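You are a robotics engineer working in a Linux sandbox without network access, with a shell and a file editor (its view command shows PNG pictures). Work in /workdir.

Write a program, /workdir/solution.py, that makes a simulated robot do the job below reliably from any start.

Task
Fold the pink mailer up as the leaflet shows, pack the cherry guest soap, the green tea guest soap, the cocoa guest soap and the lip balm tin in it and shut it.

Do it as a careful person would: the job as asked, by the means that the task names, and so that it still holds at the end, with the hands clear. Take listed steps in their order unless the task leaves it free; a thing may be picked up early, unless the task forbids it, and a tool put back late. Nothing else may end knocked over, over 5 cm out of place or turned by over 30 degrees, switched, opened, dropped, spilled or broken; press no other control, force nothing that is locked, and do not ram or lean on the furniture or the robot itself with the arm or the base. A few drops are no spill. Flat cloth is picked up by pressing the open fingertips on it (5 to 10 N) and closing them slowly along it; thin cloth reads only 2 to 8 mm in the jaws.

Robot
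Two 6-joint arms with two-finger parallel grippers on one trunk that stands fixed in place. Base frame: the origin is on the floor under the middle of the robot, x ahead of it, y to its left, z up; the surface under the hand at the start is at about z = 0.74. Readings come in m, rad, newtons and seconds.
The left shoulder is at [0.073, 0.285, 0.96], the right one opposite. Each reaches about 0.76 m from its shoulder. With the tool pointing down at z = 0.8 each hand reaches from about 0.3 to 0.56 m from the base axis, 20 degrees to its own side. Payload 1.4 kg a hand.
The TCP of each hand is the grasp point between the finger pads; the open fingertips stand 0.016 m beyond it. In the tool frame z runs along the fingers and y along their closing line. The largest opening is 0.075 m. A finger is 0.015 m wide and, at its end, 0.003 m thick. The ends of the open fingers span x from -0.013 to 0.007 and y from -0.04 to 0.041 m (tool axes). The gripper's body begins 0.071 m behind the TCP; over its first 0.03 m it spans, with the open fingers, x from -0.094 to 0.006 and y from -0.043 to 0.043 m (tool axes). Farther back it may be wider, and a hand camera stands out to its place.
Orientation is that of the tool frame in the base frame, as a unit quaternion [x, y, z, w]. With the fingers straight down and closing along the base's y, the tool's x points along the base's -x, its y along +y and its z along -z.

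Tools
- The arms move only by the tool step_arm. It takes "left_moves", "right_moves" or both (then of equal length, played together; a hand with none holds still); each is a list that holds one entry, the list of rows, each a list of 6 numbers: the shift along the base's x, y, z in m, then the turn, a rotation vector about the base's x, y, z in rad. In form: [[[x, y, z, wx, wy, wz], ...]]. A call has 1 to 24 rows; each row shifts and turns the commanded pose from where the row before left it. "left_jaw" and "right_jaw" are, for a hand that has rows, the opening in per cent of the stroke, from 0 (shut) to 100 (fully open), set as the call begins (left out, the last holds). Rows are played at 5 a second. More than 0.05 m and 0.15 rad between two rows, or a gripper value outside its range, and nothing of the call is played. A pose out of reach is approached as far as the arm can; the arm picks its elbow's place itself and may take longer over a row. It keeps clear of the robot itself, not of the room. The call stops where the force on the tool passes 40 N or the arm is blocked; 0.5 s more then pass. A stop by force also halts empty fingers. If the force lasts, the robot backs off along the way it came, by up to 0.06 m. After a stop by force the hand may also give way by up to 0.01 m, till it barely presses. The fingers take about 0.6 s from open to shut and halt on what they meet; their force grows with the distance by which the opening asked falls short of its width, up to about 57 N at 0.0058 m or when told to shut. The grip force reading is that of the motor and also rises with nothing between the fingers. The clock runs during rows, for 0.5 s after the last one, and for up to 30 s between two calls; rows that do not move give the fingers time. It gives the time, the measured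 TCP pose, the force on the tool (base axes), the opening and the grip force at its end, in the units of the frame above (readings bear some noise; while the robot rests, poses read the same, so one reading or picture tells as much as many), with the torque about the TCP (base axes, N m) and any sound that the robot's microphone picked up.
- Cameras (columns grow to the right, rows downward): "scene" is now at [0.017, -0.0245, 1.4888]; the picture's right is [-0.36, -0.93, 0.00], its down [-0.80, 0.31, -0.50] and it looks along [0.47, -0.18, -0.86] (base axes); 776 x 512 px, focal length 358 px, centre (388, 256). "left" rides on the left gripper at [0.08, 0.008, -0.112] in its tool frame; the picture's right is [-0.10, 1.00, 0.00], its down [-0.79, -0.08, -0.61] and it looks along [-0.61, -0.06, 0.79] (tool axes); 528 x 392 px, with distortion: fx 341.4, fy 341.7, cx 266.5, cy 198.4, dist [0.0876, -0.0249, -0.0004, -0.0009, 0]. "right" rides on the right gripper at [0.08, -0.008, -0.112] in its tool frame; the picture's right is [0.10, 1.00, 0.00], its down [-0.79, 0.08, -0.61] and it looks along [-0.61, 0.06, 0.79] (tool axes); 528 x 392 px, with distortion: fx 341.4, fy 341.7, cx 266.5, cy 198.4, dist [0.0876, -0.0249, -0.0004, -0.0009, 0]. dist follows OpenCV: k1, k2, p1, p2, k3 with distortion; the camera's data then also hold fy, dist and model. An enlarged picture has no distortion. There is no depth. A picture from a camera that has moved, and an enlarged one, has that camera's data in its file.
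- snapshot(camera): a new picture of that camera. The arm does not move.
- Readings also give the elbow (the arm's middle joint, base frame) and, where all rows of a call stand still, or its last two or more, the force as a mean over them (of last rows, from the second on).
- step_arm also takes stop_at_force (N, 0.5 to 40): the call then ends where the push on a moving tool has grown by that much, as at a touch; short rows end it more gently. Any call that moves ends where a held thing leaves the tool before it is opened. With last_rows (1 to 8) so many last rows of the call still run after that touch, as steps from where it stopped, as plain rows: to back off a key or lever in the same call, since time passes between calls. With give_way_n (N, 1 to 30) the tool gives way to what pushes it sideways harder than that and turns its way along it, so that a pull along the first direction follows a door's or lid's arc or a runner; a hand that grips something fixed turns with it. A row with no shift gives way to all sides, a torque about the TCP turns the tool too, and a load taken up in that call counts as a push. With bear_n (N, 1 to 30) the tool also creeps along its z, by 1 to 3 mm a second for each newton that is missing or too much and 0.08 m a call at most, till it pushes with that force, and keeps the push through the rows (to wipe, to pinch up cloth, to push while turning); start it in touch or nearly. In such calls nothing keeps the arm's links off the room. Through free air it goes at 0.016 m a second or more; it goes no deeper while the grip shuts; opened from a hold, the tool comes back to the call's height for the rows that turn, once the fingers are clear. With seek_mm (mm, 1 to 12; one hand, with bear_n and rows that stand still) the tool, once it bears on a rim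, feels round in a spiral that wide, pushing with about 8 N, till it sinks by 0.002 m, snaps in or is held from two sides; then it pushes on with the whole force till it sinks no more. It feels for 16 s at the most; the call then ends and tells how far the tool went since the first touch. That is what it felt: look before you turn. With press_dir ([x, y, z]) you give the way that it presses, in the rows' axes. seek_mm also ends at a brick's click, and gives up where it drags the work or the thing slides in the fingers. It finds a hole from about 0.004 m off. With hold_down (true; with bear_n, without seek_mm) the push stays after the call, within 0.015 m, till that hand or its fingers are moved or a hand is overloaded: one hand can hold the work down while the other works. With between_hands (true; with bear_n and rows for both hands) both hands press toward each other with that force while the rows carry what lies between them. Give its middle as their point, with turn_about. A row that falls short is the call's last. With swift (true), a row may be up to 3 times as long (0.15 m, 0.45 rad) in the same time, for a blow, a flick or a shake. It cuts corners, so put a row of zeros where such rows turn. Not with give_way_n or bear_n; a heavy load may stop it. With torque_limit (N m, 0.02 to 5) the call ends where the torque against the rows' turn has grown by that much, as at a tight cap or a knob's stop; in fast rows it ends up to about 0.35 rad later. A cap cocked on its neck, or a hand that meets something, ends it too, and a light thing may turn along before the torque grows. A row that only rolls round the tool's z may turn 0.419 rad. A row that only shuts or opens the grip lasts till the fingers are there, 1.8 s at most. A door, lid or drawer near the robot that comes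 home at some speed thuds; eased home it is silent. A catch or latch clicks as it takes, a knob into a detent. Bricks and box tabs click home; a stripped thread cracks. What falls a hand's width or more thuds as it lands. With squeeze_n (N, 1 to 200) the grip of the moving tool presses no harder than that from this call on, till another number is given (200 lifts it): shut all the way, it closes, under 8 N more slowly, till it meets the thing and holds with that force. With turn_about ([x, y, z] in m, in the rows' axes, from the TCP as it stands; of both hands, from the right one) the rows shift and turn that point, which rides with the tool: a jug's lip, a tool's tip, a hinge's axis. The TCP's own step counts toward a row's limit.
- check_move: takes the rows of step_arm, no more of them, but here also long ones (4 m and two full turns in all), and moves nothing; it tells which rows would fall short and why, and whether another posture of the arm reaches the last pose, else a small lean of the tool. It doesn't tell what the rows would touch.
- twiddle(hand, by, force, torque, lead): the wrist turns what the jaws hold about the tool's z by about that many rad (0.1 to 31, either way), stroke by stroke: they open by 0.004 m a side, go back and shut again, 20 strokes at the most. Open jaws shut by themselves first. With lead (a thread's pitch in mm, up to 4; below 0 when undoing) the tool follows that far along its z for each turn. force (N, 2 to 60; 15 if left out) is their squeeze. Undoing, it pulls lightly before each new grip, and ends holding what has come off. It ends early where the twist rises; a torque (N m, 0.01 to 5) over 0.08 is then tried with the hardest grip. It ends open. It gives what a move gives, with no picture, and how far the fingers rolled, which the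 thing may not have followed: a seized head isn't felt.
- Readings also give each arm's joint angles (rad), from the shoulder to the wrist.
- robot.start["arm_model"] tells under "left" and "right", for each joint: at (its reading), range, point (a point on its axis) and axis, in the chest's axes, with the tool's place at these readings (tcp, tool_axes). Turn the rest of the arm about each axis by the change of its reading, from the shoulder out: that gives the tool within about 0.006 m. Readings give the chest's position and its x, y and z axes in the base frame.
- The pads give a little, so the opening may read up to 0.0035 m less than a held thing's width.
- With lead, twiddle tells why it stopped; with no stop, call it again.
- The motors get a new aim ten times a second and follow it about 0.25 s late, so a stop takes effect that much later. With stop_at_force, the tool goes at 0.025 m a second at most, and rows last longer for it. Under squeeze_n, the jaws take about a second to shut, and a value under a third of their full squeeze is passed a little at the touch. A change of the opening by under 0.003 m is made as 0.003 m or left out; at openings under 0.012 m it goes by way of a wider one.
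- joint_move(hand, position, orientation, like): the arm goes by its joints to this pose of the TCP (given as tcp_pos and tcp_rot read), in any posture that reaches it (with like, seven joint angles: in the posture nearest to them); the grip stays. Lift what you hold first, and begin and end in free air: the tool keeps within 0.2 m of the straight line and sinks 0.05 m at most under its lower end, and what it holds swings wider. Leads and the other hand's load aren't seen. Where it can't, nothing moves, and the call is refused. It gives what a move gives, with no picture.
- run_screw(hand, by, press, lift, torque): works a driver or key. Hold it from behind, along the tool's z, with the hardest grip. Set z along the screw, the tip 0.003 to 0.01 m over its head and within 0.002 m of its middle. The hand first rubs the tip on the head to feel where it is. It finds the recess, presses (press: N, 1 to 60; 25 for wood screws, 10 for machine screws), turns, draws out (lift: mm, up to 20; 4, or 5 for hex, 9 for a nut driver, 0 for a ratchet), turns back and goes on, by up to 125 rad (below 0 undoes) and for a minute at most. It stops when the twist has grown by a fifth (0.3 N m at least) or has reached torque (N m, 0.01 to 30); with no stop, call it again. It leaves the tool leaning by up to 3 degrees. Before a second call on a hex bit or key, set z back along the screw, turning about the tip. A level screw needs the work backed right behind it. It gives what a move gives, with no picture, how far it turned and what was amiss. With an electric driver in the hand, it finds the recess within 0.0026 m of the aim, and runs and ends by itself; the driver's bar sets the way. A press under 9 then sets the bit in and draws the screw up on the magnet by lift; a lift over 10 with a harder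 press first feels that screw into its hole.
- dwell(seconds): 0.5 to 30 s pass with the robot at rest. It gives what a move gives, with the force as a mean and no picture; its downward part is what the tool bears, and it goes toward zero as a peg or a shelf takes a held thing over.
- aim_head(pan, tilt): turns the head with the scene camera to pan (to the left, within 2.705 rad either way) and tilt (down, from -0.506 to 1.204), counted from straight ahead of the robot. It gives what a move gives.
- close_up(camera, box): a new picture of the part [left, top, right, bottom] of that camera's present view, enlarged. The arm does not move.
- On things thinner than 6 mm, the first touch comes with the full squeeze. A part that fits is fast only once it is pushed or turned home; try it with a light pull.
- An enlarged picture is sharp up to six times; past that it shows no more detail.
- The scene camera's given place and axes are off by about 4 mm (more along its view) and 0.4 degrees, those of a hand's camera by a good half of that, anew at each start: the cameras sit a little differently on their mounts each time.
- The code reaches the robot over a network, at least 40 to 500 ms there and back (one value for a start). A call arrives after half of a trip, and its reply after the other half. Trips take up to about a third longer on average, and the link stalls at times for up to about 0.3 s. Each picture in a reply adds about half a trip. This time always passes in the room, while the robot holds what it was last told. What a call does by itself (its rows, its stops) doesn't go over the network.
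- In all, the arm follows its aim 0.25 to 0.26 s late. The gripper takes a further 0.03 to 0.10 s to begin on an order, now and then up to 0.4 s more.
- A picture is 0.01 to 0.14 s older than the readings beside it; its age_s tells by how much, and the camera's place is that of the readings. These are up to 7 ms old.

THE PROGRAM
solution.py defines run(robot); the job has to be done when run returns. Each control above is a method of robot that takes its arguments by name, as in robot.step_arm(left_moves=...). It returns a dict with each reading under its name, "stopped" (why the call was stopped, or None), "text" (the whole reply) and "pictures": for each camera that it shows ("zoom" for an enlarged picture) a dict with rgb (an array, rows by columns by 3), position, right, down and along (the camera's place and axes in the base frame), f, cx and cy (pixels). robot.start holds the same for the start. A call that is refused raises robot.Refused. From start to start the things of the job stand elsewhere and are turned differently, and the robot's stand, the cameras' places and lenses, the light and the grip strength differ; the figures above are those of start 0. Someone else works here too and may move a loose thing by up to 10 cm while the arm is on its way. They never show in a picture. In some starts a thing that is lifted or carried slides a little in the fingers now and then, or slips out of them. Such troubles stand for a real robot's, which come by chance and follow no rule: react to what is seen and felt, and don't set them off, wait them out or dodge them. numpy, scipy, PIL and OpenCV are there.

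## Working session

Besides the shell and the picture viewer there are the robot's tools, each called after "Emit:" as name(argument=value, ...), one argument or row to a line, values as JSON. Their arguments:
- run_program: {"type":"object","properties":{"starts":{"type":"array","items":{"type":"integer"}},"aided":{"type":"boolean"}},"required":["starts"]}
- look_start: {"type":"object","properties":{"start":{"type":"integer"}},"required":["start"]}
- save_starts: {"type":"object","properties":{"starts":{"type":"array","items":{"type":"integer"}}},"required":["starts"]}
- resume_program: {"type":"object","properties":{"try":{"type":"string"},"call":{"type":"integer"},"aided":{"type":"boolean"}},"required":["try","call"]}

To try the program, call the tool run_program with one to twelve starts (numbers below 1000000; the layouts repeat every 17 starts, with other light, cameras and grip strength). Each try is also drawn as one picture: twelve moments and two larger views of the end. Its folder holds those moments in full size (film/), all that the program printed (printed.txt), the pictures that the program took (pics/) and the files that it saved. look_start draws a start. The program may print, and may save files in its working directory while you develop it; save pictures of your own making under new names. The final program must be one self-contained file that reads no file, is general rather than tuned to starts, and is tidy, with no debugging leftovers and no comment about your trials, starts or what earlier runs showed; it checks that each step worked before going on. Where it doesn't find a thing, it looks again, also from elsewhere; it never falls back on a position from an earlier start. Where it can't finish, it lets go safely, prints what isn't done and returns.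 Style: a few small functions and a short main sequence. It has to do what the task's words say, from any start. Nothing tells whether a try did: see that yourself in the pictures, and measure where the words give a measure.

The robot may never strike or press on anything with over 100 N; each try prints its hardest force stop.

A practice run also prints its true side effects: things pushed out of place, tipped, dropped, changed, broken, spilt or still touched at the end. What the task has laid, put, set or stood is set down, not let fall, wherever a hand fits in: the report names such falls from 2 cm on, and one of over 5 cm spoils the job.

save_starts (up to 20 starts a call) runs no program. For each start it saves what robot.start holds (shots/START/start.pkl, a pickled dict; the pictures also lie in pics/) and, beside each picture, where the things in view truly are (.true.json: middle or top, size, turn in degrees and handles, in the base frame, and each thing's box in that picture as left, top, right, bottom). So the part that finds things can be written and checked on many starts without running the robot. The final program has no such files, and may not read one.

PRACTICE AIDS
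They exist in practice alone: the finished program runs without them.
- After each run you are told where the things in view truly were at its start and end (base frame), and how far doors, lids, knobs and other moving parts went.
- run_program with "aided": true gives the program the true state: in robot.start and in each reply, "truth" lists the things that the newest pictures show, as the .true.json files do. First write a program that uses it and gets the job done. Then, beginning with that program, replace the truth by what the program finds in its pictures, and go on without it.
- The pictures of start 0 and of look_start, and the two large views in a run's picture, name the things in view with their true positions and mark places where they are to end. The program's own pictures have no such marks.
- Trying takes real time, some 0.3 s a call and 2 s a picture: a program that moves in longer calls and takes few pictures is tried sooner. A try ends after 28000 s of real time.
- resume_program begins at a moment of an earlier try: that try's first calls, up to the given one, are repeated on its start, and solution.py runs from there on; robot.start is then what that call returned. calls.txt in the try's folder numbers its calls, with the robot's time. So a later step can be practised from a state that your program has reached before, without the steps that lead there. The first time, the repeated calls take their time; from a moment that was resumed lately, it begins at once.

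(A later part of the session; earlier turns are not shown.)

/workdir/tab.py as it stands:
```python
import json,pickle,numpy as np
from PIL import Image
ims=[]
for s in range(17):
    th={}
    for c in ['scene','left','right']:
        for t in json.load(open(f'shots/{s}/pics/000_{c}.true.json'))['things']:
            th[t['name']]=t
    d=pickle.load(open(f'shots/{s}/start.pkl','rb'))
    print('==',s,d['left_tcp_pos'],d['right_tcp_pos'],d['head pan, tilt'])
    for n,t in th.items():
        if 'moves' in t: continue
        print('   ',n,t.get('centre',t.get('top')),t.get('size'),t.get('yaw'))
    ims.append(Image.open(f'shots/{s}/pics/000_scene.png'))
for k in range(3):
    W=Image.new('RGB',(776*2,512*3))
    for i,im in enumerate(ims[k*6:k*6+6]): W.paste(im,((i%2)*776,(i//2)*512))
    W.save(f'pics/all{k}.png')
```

```bash
cd /workdir; sed -i "s/,d\['head pan, tilt'\]/,d.get('head pan, tilt')/" tab.py; python3 tab.py; ls -R runs/003_start1; cat runs/003_start1/calls.txt; cut -c1-600 runs/003_start1/printed.txt
```

```text
== 0 [0.274, 0.0178, 0.9546] [0.3137, -0.3323, 0.9537] [-0.372, 1.042]
    pink mailer [0.461, -0.183, 0.741] [0.206, 0.128, 0.003] -96.0
    cherry guest soap [0.39, 0.135, 0.757] [0.042, 0.062, 0.018] -88.0
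    pink mailer inside [0.465, -0.183, 0.743] [0.162, 0.101] -96.0
    green tea guest soap [0.489, 0.139, 0.757] [0.042, 0.062, 0.018] -88.0
    cocoa guest soap [0.352, -0.506, 0.757] [0.042, 0.062, 0.018] -110.0
    lip balm tin [0.446, -0.54, 0.757] [0.038, 0.038, 0.018] -110.0
    order board [0.439, 0.137, 0.744] [0.08, 0.2, 0.008] -88.0
    sample board [0.399, -0.523, 0.744] [0.08, 0.2, 0.008] -110.0
== 1 [0.3796, 0.2426, 0.9532] [0.3208, -0.0877, 0.9537] None
    pink mailer [0.461, 0.047, 0.741] [0.206, 0.128, 0.003] -68.0
    cherry guest soap [0.43, 0.373, 0.757] [0.042, 0.062, 0.018] -103.0
    pink mailer inside [0.465, 0.048, 0.743] [0.162, 0.101] -68.0
    green tea guest soap [0.527, 0.349, 0.757] [0.042, 0.062, 0.018] -103.0
    cocoa guest soap [0.421, -0.3, 0.757] [0.042, 0.062, 0.018] -90.0
    lip balm tin [0.521, -0.3, 0.757] [0.038, 0.038, 0.018] -90.0
    order board [0.479, 0.361, 0.744] [0.08, 0.2, 0.008] -103.0
== 2 [0.3147, 0.1099, 0.9549] [0.2866, -0.1698, 0.9891] [-0.017, 1.157]
    pink mailer [0.305, -0.045, 0.741] [0.206, 0.128, 0.003] -108.0
    cherry guest soap [0.33, 0.339, 0.757] [0.042, 0.062, 0.018] -121.0
    pink mailer inside [0.308, -0.046, 0.743] [0.162, 0.101] -108.0
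    green tea guest soap [0.415, 0.287, 0.757] [0.042, 0.062, 0.018] -121.0
    cocoa guest soap [0.363, -0.349, 0.757] [0.042, 0.062, 0.018] 130.0
    lip balm tin [0.287, -0.413, 0.757] [0.038, 0.038, 0.018] 130.0
== 3 [0.2728, 0.0237, 0.9544] [0.3557, -0.3492, 0.9541] None
    pink mailer [0.432, -0.198, 0.741] [0.206, 0.128, 0.003] -74.0
    cherry guest soap [0.451, 0.137, 0.757] [0.042, 0.062, 0.018] -116.0
    pink mailer inside [0.436, -0.197, 0.743] [0.162, 0.101] -74.0
    green tea guest soap [0.541, 0.094, 0.757] [0.042, 0.062, 0.018] -116.0
    cocoa guest soap [0.371, -0.5, 0.757] [0.042, 0.062, 0.018] -90.0
    lip balm tin [0.471, -0.5, 0.757] [0.038, 0.038, 0.018] -90.0
    sample board [0.421, -0.5, 0.744] [0.08, 0.2, 0.008] -90.0
== 4 [0.2629, 0.0692, 1.0115] [0.2804, -0.18, 1.0132] None
    pink mailer [0.362, -0.065, 0.741] [0.206, 0.128, 0.003] -116.0
    cherry guest soap [0.425, 0.294, 0.757] [0.042, 0.062, 0.018] 129.0
    pink mailer inside [0.366, -0.066, 0.743] [0.162, 0.101] -116.0
    green tea guest soap [0.348, 0.23, 0.757] [0.042, 0.062, 0.018] 129.0
    cocoa guest soap [0.361, -0.372, 0.757] [0.042, 0.062, 0.018] 97.0
    lip balm tin [0.262, -0.385, 0.757] [0.038, 0.038, 0.018] 97.0
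== 5 [0.2741, 0.0073, 0.9543] [0.2319, -0.6051, 0.9541] None
    pink mailer [0.294, -0.122, 0.741] [0.206, 0.128, 0.003] -90.0
    cherry guest soap [0.338, 0.173, 0.757] [0.042, 0.062, 0.018] 7.0
    pink mailer inside [0.298, -0.122, 0.743] [0.162, 0.101] -90.0
    green tea guest soap [0.326, 0.273, 0.757] [0.042, 0.062, 0.018] 7.0
    cocoa guest soap [0.441, -0.498, 0.757] [0.042, 0.062, 0.018] 71.0
    lip balm tin [0.346, -0.466, 0.757] [0.038, 0.038, 0.018] 71.0
    sample board [0.394, -0.482, 0.744] [0.08, 0.2, 0.008] 71.0
    order board [0.332, 0.223, 0.744] [0.08, 0.2, 0.008] 7.0
== 6 [0.2734, 0.0225, 0.9535] [0.188, -0.5282, 0.9786] None
    pink mailer [0.466, -0.187, 0.741] [0.206, 0.128, 0.003] -92.0
    cherry guest soap [0.435, 0.124, 0.757] [0.042, 0.062, 0.018] -90.0
    pink mailer inside [0.47, -0.187, 0.743] [0.162, 0.101] -92.0
    green tea guest soap [0.535, 0.124, 0.757] [0.042, 0.062, 0.018] -90.0
    cocoa guest soap [0.421, -0.5, 0.757] [0.042, 0.062, 0.018] -90.0
    lip balm tin [0.521, -0.5, 0.757] [0.038, 0.038, 0.018] -90.0
    order board [0.485, 0.124, 0.744] [0.08, 0.2, 0.008] -90.0
    sample board [0.471, -0.5, 0.744] [0.08, 0.2, 0.008] -90.0
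== 7 [0.3232, 0.0808, 0.9548] [0.3417, -0.1958, 0.9538] [-0.012, 1.136]
    pink mailer [0.3, -0.036, 0.741] [0.206, 0.128, 0.003] -110.0
    cherry guest soap [0.339, 0.345, 0.757] [0.042, 0.062, 0.018] -121.0
    pink mailer inside [0.304, -0.038, 0.743] [0.162, 0.101] -110.0
    green tea guest soap [0.425, 0.295, 0.757] [0.042, 0.062, 0.018] -121.0
    cocoa guest soap [0.401, -0.391, 0.757] [0.042, 0.062, 0.018] 77.0
    lip balm tin [0.303, -0.369, 0.757] [0.038, 0.038, 0.018] 77.0
== 8 [0.268, 0.0509, 0.9547] [0.2978, -0.2578, 0.9533] None
    pink mailer [0.317, -0.068, 0.741] [0.206, 0.128, 0.003] -85.0
    cherry guest soap [0.292, 0.235, 0.757] [0.042, 0.062, 0.018] -107.0
    pink mailer inside [0.321, -0.067, 0.743] [0.162, 0.101] -85.0
    green tea guest soap [0.388, 0.206, 0.757] [0.042, 0.062, 0.018] -107.0
    cocoa guest soap [0.401, -0.453, 0.757] [0.042, 0.062, 0.018] 67.0
    lip balm tin [0.309, -0.414, 0.757] [0.038, 0.038, 0.018] 67.0
== 9 [0.27, 0.0493, 0.9533] [0.3669, -0.226, 0.9535] None
    pink mailer [0.384, -0.077, 0.741] [0.206, 0.128, 0.003] -68.0
    cherry guest soap [0.445, 0.204, 0.757] [0.042, 0.062, 0.018] -92.0
    pink mailer inside [0.388, -0.076, 0.743] [0.162, 0.101] -68.0
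    green tea guest soap [0.545, 0.201, 0.757] [0.042, 0.062, 0.018] -92.0
    cocoa guest soap [0.438, -0.454, 0.757] [0.042, 0.062, 0.018] -63.0
    lip balm tin [0.528, -0.41, 0.757] [0.038, 0.038, 0.018] -63.0
== 10 [0.2715, 0.0431, 0.9811] [0.3369, -0.204, 0.953] [-0.227, 1.0]
    pink mailer [0.471, -0.1, 0.741] [0.206, 0.128, 0.003] -114.0
    cherry guest soap [0.455, 0.191, 0.757] [0.042, 0.062, 0.018] -63.0
    pink mailer inside [0.475, -0.101, 0.743] [0.162, 0.101] -114.0
    green tea guest soap [0.544, 0.237, 0.757] [0.042, 0.062, 0.018] -63.0
    cocoa guest soap [0.421, -0.45, 0.757] [0.042, 0.062, 0.018] -90.0
    lip balm tin [0.521, -0.45, 0.757] [0.038, 0.038, 0.018] -90.0
== 11 [0.2653, 0.0682, 0.9859] [0.3348, -0.2074, 0.9532] None
    pink mailer [0.396, -0.042, 0.741] [0.206, 0.128, 0.003] -115.0
    cherry guest soap [0.328, 0.274, 0.757] [0.042, 0.062, 0.018] -89.0
    pink mailer inside [0.4, -0.044, 0.743] [0.162, 0.101] -115.0
    green tea guest soap [0.428, 0.276, 0.757] [0.042, 0.062, 0.018] -89.0
    cocoa guest soap [0.321, -0.35, 0.757] [0.042, 0.062, 0.018] -90.0
    lip balm tin [0.421, -0.35, 0.757] [0.038, 0.038, 0.018] -90.0
    sample board [0.371, -0.35, 0.744] [0.08, 0.2, 0.008] -90.0
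== 12 [0.3048, 0.1338, 1.0043] [0.31, -0.1252, 0.9936] None
    pink mailer [0.326, 0.039, 0.741] [0.206, 0.128, 0.003] -133.0
    cherry guest soap [0.286, 0.295, 0.757] [0.042, 0.062, 0.018] -73.0
    pink mailer inside [0.329, 0.037, 0.743] [0.162, 0.101] -133.0
    green tea guest soap [0.381, 0.325, 0.757] [0.042, 0.062, 0.018] -73.0
    cocoa guest soap [0.426, -0.349, 0.757] [0.042, 0.062, 0.018] 67.0
    lip balm tin [0.334, -0.31, 0.757] [0.038, 0.038, 0.018] 67.0
== 13 [0.2714, -0.0182, 0.9545] [0.3332, -0.4314, 0.9528] None
    pink mailer [0.373, -0.16, 0.741] [0.206, 0.128, 0.003] -86.0
    cherry guest soap [0.438, 0.176, 0.757] [0.042, 0.062, 0.018] 101.0
    pink mailer inside [0.377, -0.16, 0.743] [0.162, 0.101] -86.0
    green tea guest soap [0.34, 0.156, 0.757] [0.042, 0.062, 0.018] 101.0
    cocoa guest soap [0.433, -0.527, 0.757] [0.042, 0.062, 0.018] 73.0
    lip balm tin [0.338, -0.497, 0.757] [0.038, 0.038, 0.018] 73.0
    sample board [0.386, -0.512, 0.744] [0.08, 0.2, 0.008] 73.0
== 14 [0.2645, 0.0638, 1.0126] [0.3681, -0.2442, 0.9529] None
    pink mailer [0.412, -0.109, 0.741] [0.206, 0.128, 0.003] -109.0
    cherry guest soap [0.509, 0.232, 0.757] [0.042, 0.062, 0.018] 64.0
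    pink mailer inside [0.416, -0.11, 0.743] [0.162, 0.101] -109.0
    green tea guest soap [0.419, 0.276, 0.757] [0.042, 0.062, 0.018] 64.0
    cocoa guest soap [0.371, -0.4, 0.757] [0.042, 0.062, 0.018] -90.0
    lip balm tin [0.471, -0.4, 0.757] [0.038, 0.038, 0.018] -90.0
    sample board [0.421, -0.4, 0.744] [0.08, 0.2, 0.008] -90.0
== 15 [0.2697, 0.0509, 0.9533] [0.3602, -0.2864, 0.953] None
    pink mailer [0.446, -0.094, 0.741] [0.206, 0.128, 0.003] -62.0
    cherry guest soap [0.39, 0.283, 0.757] [0.042, 0.062, 0.018] -99.0
    pink mailer inside [0.45, -0.092, 0.743] [0.162, 0.101] -62.0
    green tea guest soap [0.488, 0.267, 0.757] [0.042, 0.062, 0.018] -99.0
    cocoa guest soap [0.371, -0.4, 0.757] [0.042, 0.062, 0.018] -90.0
    lip balm tin [0.471, -0.4, 0.757] [0.038, 0.038, 0.018] -90.0
    sample board [0.421, -0.4, 0.744] [0.08, 0.2, 0.008] -90.0
== 16 [0.2691, 0.0407, 0.9543] [0.2115, -0.5142, 0.9788] None
    pink mailer [0.442, -0.138, 0.741] [0.206, 0.128, 0.003] -94.0
    cherry guest soap [0.439, 0.205, 0.757] [0.042, 0.062, 0.018] -110.0
    green tea guest soap [0.533, 0.172, 0.757] [0.042, 0.062, 0.018] -110.0
    cocoa guest soap [0.421, -0.45, 0.757] [0.042, 0.062, 0.018] -90.0
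    lip balm tin [0.521, -0.45, 0.757] [0.038, 0.038, 0.018] -90.0
    order board [0.486, 0.189, 0.744] [0.08, 0.2, 0.008] -110.0
    sample board [0.471, -0.45, 0.744] [0.08, 0.2, 0.008] -90.0
runs/003_start1:
calls.txt
film
film.png
pics
printed.txt
solution.py

runs/003_start1/film:
00_0s.png
01_0s.png
02_0s.png
03_4s.png
04_4s.png
05_4s.png
06_4s.png
07_4s.png
08_4s.png
09_4s.png
10_4s.png
11_4s.png

runs/003_start1/pics:
000_left.json
000_left.png
000_right.json
000_right.png
000_scene.json
000_scene.png
001_zoom.json
001_zoom.png
002_zoom.json
002_zoom.png
003_zoom.json
003_zoom.png
004_zoom.json
004_zoom.png
005_zoom.json
005_zoom.png
006_zoom.json
006_zoom.png
007_zoom.json
007_zoom.png
008_zoom.json
008_zoom.png
009_zoom.json
009_zoom.png
010_zoom.json
010_zoom.png
011_zoom.json
011_zoom.png
012_zoom.json
012_zoom.png
014_scene.json
014_scene.png
015_zoom.json
015_zoom.png
016_zoom.json
016_zoom.png
017_zoom.json
017_zoom.png
1 0.1 s close_up
2 0.2 s close_up
3 0.3 s close_up
4 0.4 s close_up
5 0.6 s close_up
6 0.7 s close_up
7 0.8 s close_up
8 0.9 s close_up
9 1.0 s close_up
10 1.1 s close_up
11 1.3 s close_up
12 1.4 s close_up
13 3.7 s step_arm
14 3.8 s snapshot
15 3.9 s close_up
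16 4.0 s close_up
17 4.2 s close_up
[{"name": "pink mailer", "centre": [0.461, 0.047, 0.741], "size": [0.206, 0.128, 0.003], "yaw": -68.0, "tilt": 0, "foot_top_z": [0.74, 0.743]}, {"name": "cherry guest soap", "centre": [0.43, 0.373, 0.757], "size": [0.042, 0.062, 0.018], "yaw": -103.0, "tilt": 0, "foot_top_z": [0.748, 0.766]}, {"name": "pink mailer inside", "top": [0.465, 0.048, 0.743], "size": [0.162, 0.101], "yaw": -68.0}, {"name": "green tea guest soap", "centre": [0.527, 0.349, 0.757], "size": [0.042, 0.062, 0.018], "yaw": -103.0, "tilt": 0, "foot_top_z": [0.748, 0.766]}, {"name": "cocoa guest soap", "centre": [0.421, -0.3,
2.69 times; it has an f, cx and cy of its own
{'position': array([ 0.0942, -0.03  ,  2.1671]), 'right': array([ 0.2403, -0.9707,  0.    ]), 'down': array([-0.9148, -0.2265, -0.3345]), 'along': array([ 0.3247,  0.0804, -0.9424]), 'f': 1895.4, 'cx': 732.9, 'cy': 689.9, 'age_s': 0.021, 'rgb': (512, 776, 3)}
clock: 3.7
left_tcp_pos: [0.2994, 0.4757, 1.0288]
left_tcp_rot: [-0.001, 1.0, 0.01, 0.003]
left_force: [-0.8, -1.3, -1.2]
left_moment: [0.02, 0.02, 0.04]
left_width: 0.075
left_finger_force: 0.0
left_joint angles: [-0.548, 0.243, 0.0, 1.358, 1.527, 1.585, -0.548]
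left_elbow: [0.1309, 0.343, 1.2161]
left hand out of reach, approached as far as the arm can: row 8 (row 8: joint 4 at its end (1 is at the shoulder); short by 0.009 m and 0.0 rad)
right_tcp_pos: [0.3216, -0.3985, 1.0292]
right_tcp_rot: [-0.001, 1.0, -0.009, 0.0]
right_force: [-3.4, 1.4, -3.6]
right_moment: [-0.04, -0.04, -0.07]
right_width: 0.075
right_finger_force: 0.0
right_joint angles: [-0.304, 0.201, 0.0, 1.407, 1.529, 1.587, -0.304]
right_elbow: [0.1289, -0.322, 1.219]
right hand out of reach, approached as far as the arm can: row 8 (row 8: joint 4 at its end (1 is at the shoulder); short by 0.008 m and 0.0 rad)
left joints allow a turn about the tool's z of: [1.396, -2.793]
right joints allow a turn about the tool's z of: [2.443, -1.745]
chest position: [-0.0, 0.0001, 0.96]
chest axes: [[1.0, 0.0, 0.0], [0.0, 1.0, 0.0], [0.0, 0.0, 1.0]]
['stopped', 'text', 'clock', 'left_tcp_pos', 'left_tcp_rot', 'left_force', 'left_moment', 'left_width', 'left_finger_force', 'left_joint angles', 'left_elbow', 'left hand out of reach, approached as far as the arm can', 'right_tcp_pos', 'right_tcp_rot', 'right_force', 'right_moment', 'right_width', 'right_finger_force', 'right_joint angles', 'right_elbow', 'right hand out of reach, approached as far as the arm can', "left joints allow a turn about the tool's z of", "right joints allow a turn about the tool's z of", 'chest position', 'chest axes', 'truth', 'pictures']
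[{"name": "pink mailer", "centre": [0.461, 0.047, 0.741], "size": [0.206, 0.128, 0.003], "yaw": -68.0, "tilt": 0, "foot_top_z": [0.74, 0.743]}, {"name": "cherry guest soap", "centre": [0.43, 0.373, 0.757], "size": [0.042, 0.062, 0.018], "yaw": -103.0, "tilt": 0, "foot_top_z": [0.748, 0.766]}, {"name": "pink mailer inside", "top": [0.465, 0.048, 0.743], "size": [0.162, 0.101], "yaw": -68.0}, {"name": "green tea guest soap", "centre": [0.527, 0.349, 0.757], "size": [0.042, 0.062, 0.018], "yaw": -103.0, "tilt": 0, "foot_top_z": [0.748, 0.766]}, {"name": "cocoa guest soap", "centre": [0.421, -0.3,
[{"name": "pink mailer", "centre": [0.461, 0.047, 0.741], "size": [0.206, 0.128, 0.003], "yaw": -68.0, "tilt": 0, "foot_top_z": [0.74, 0.743]}, {"name": "cherry guest soap", "centre": [0.43, 0.373, 0.757], "size": [0.042, 0.062, 0.018], "yaw": -103.0, "tilt": 0, "foot_top_z": [0.748, 0.766]}, {"name": "pink mailer inside", "top": [0.465, 0.048, 0.743], "size": [0.162, 0.101], "yaw": -68.0}, {"name": "green tea guest soap", "centre": [0.527, 0.349, 0.757], "size": [0.042, 0.062, 0.018], "yaw": -103.0, "tilt": 0, "foot_top_z": [0.748, 0.766]}, {"name": "cocoa guest soap", "centre": [0.421, -0.3,
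```

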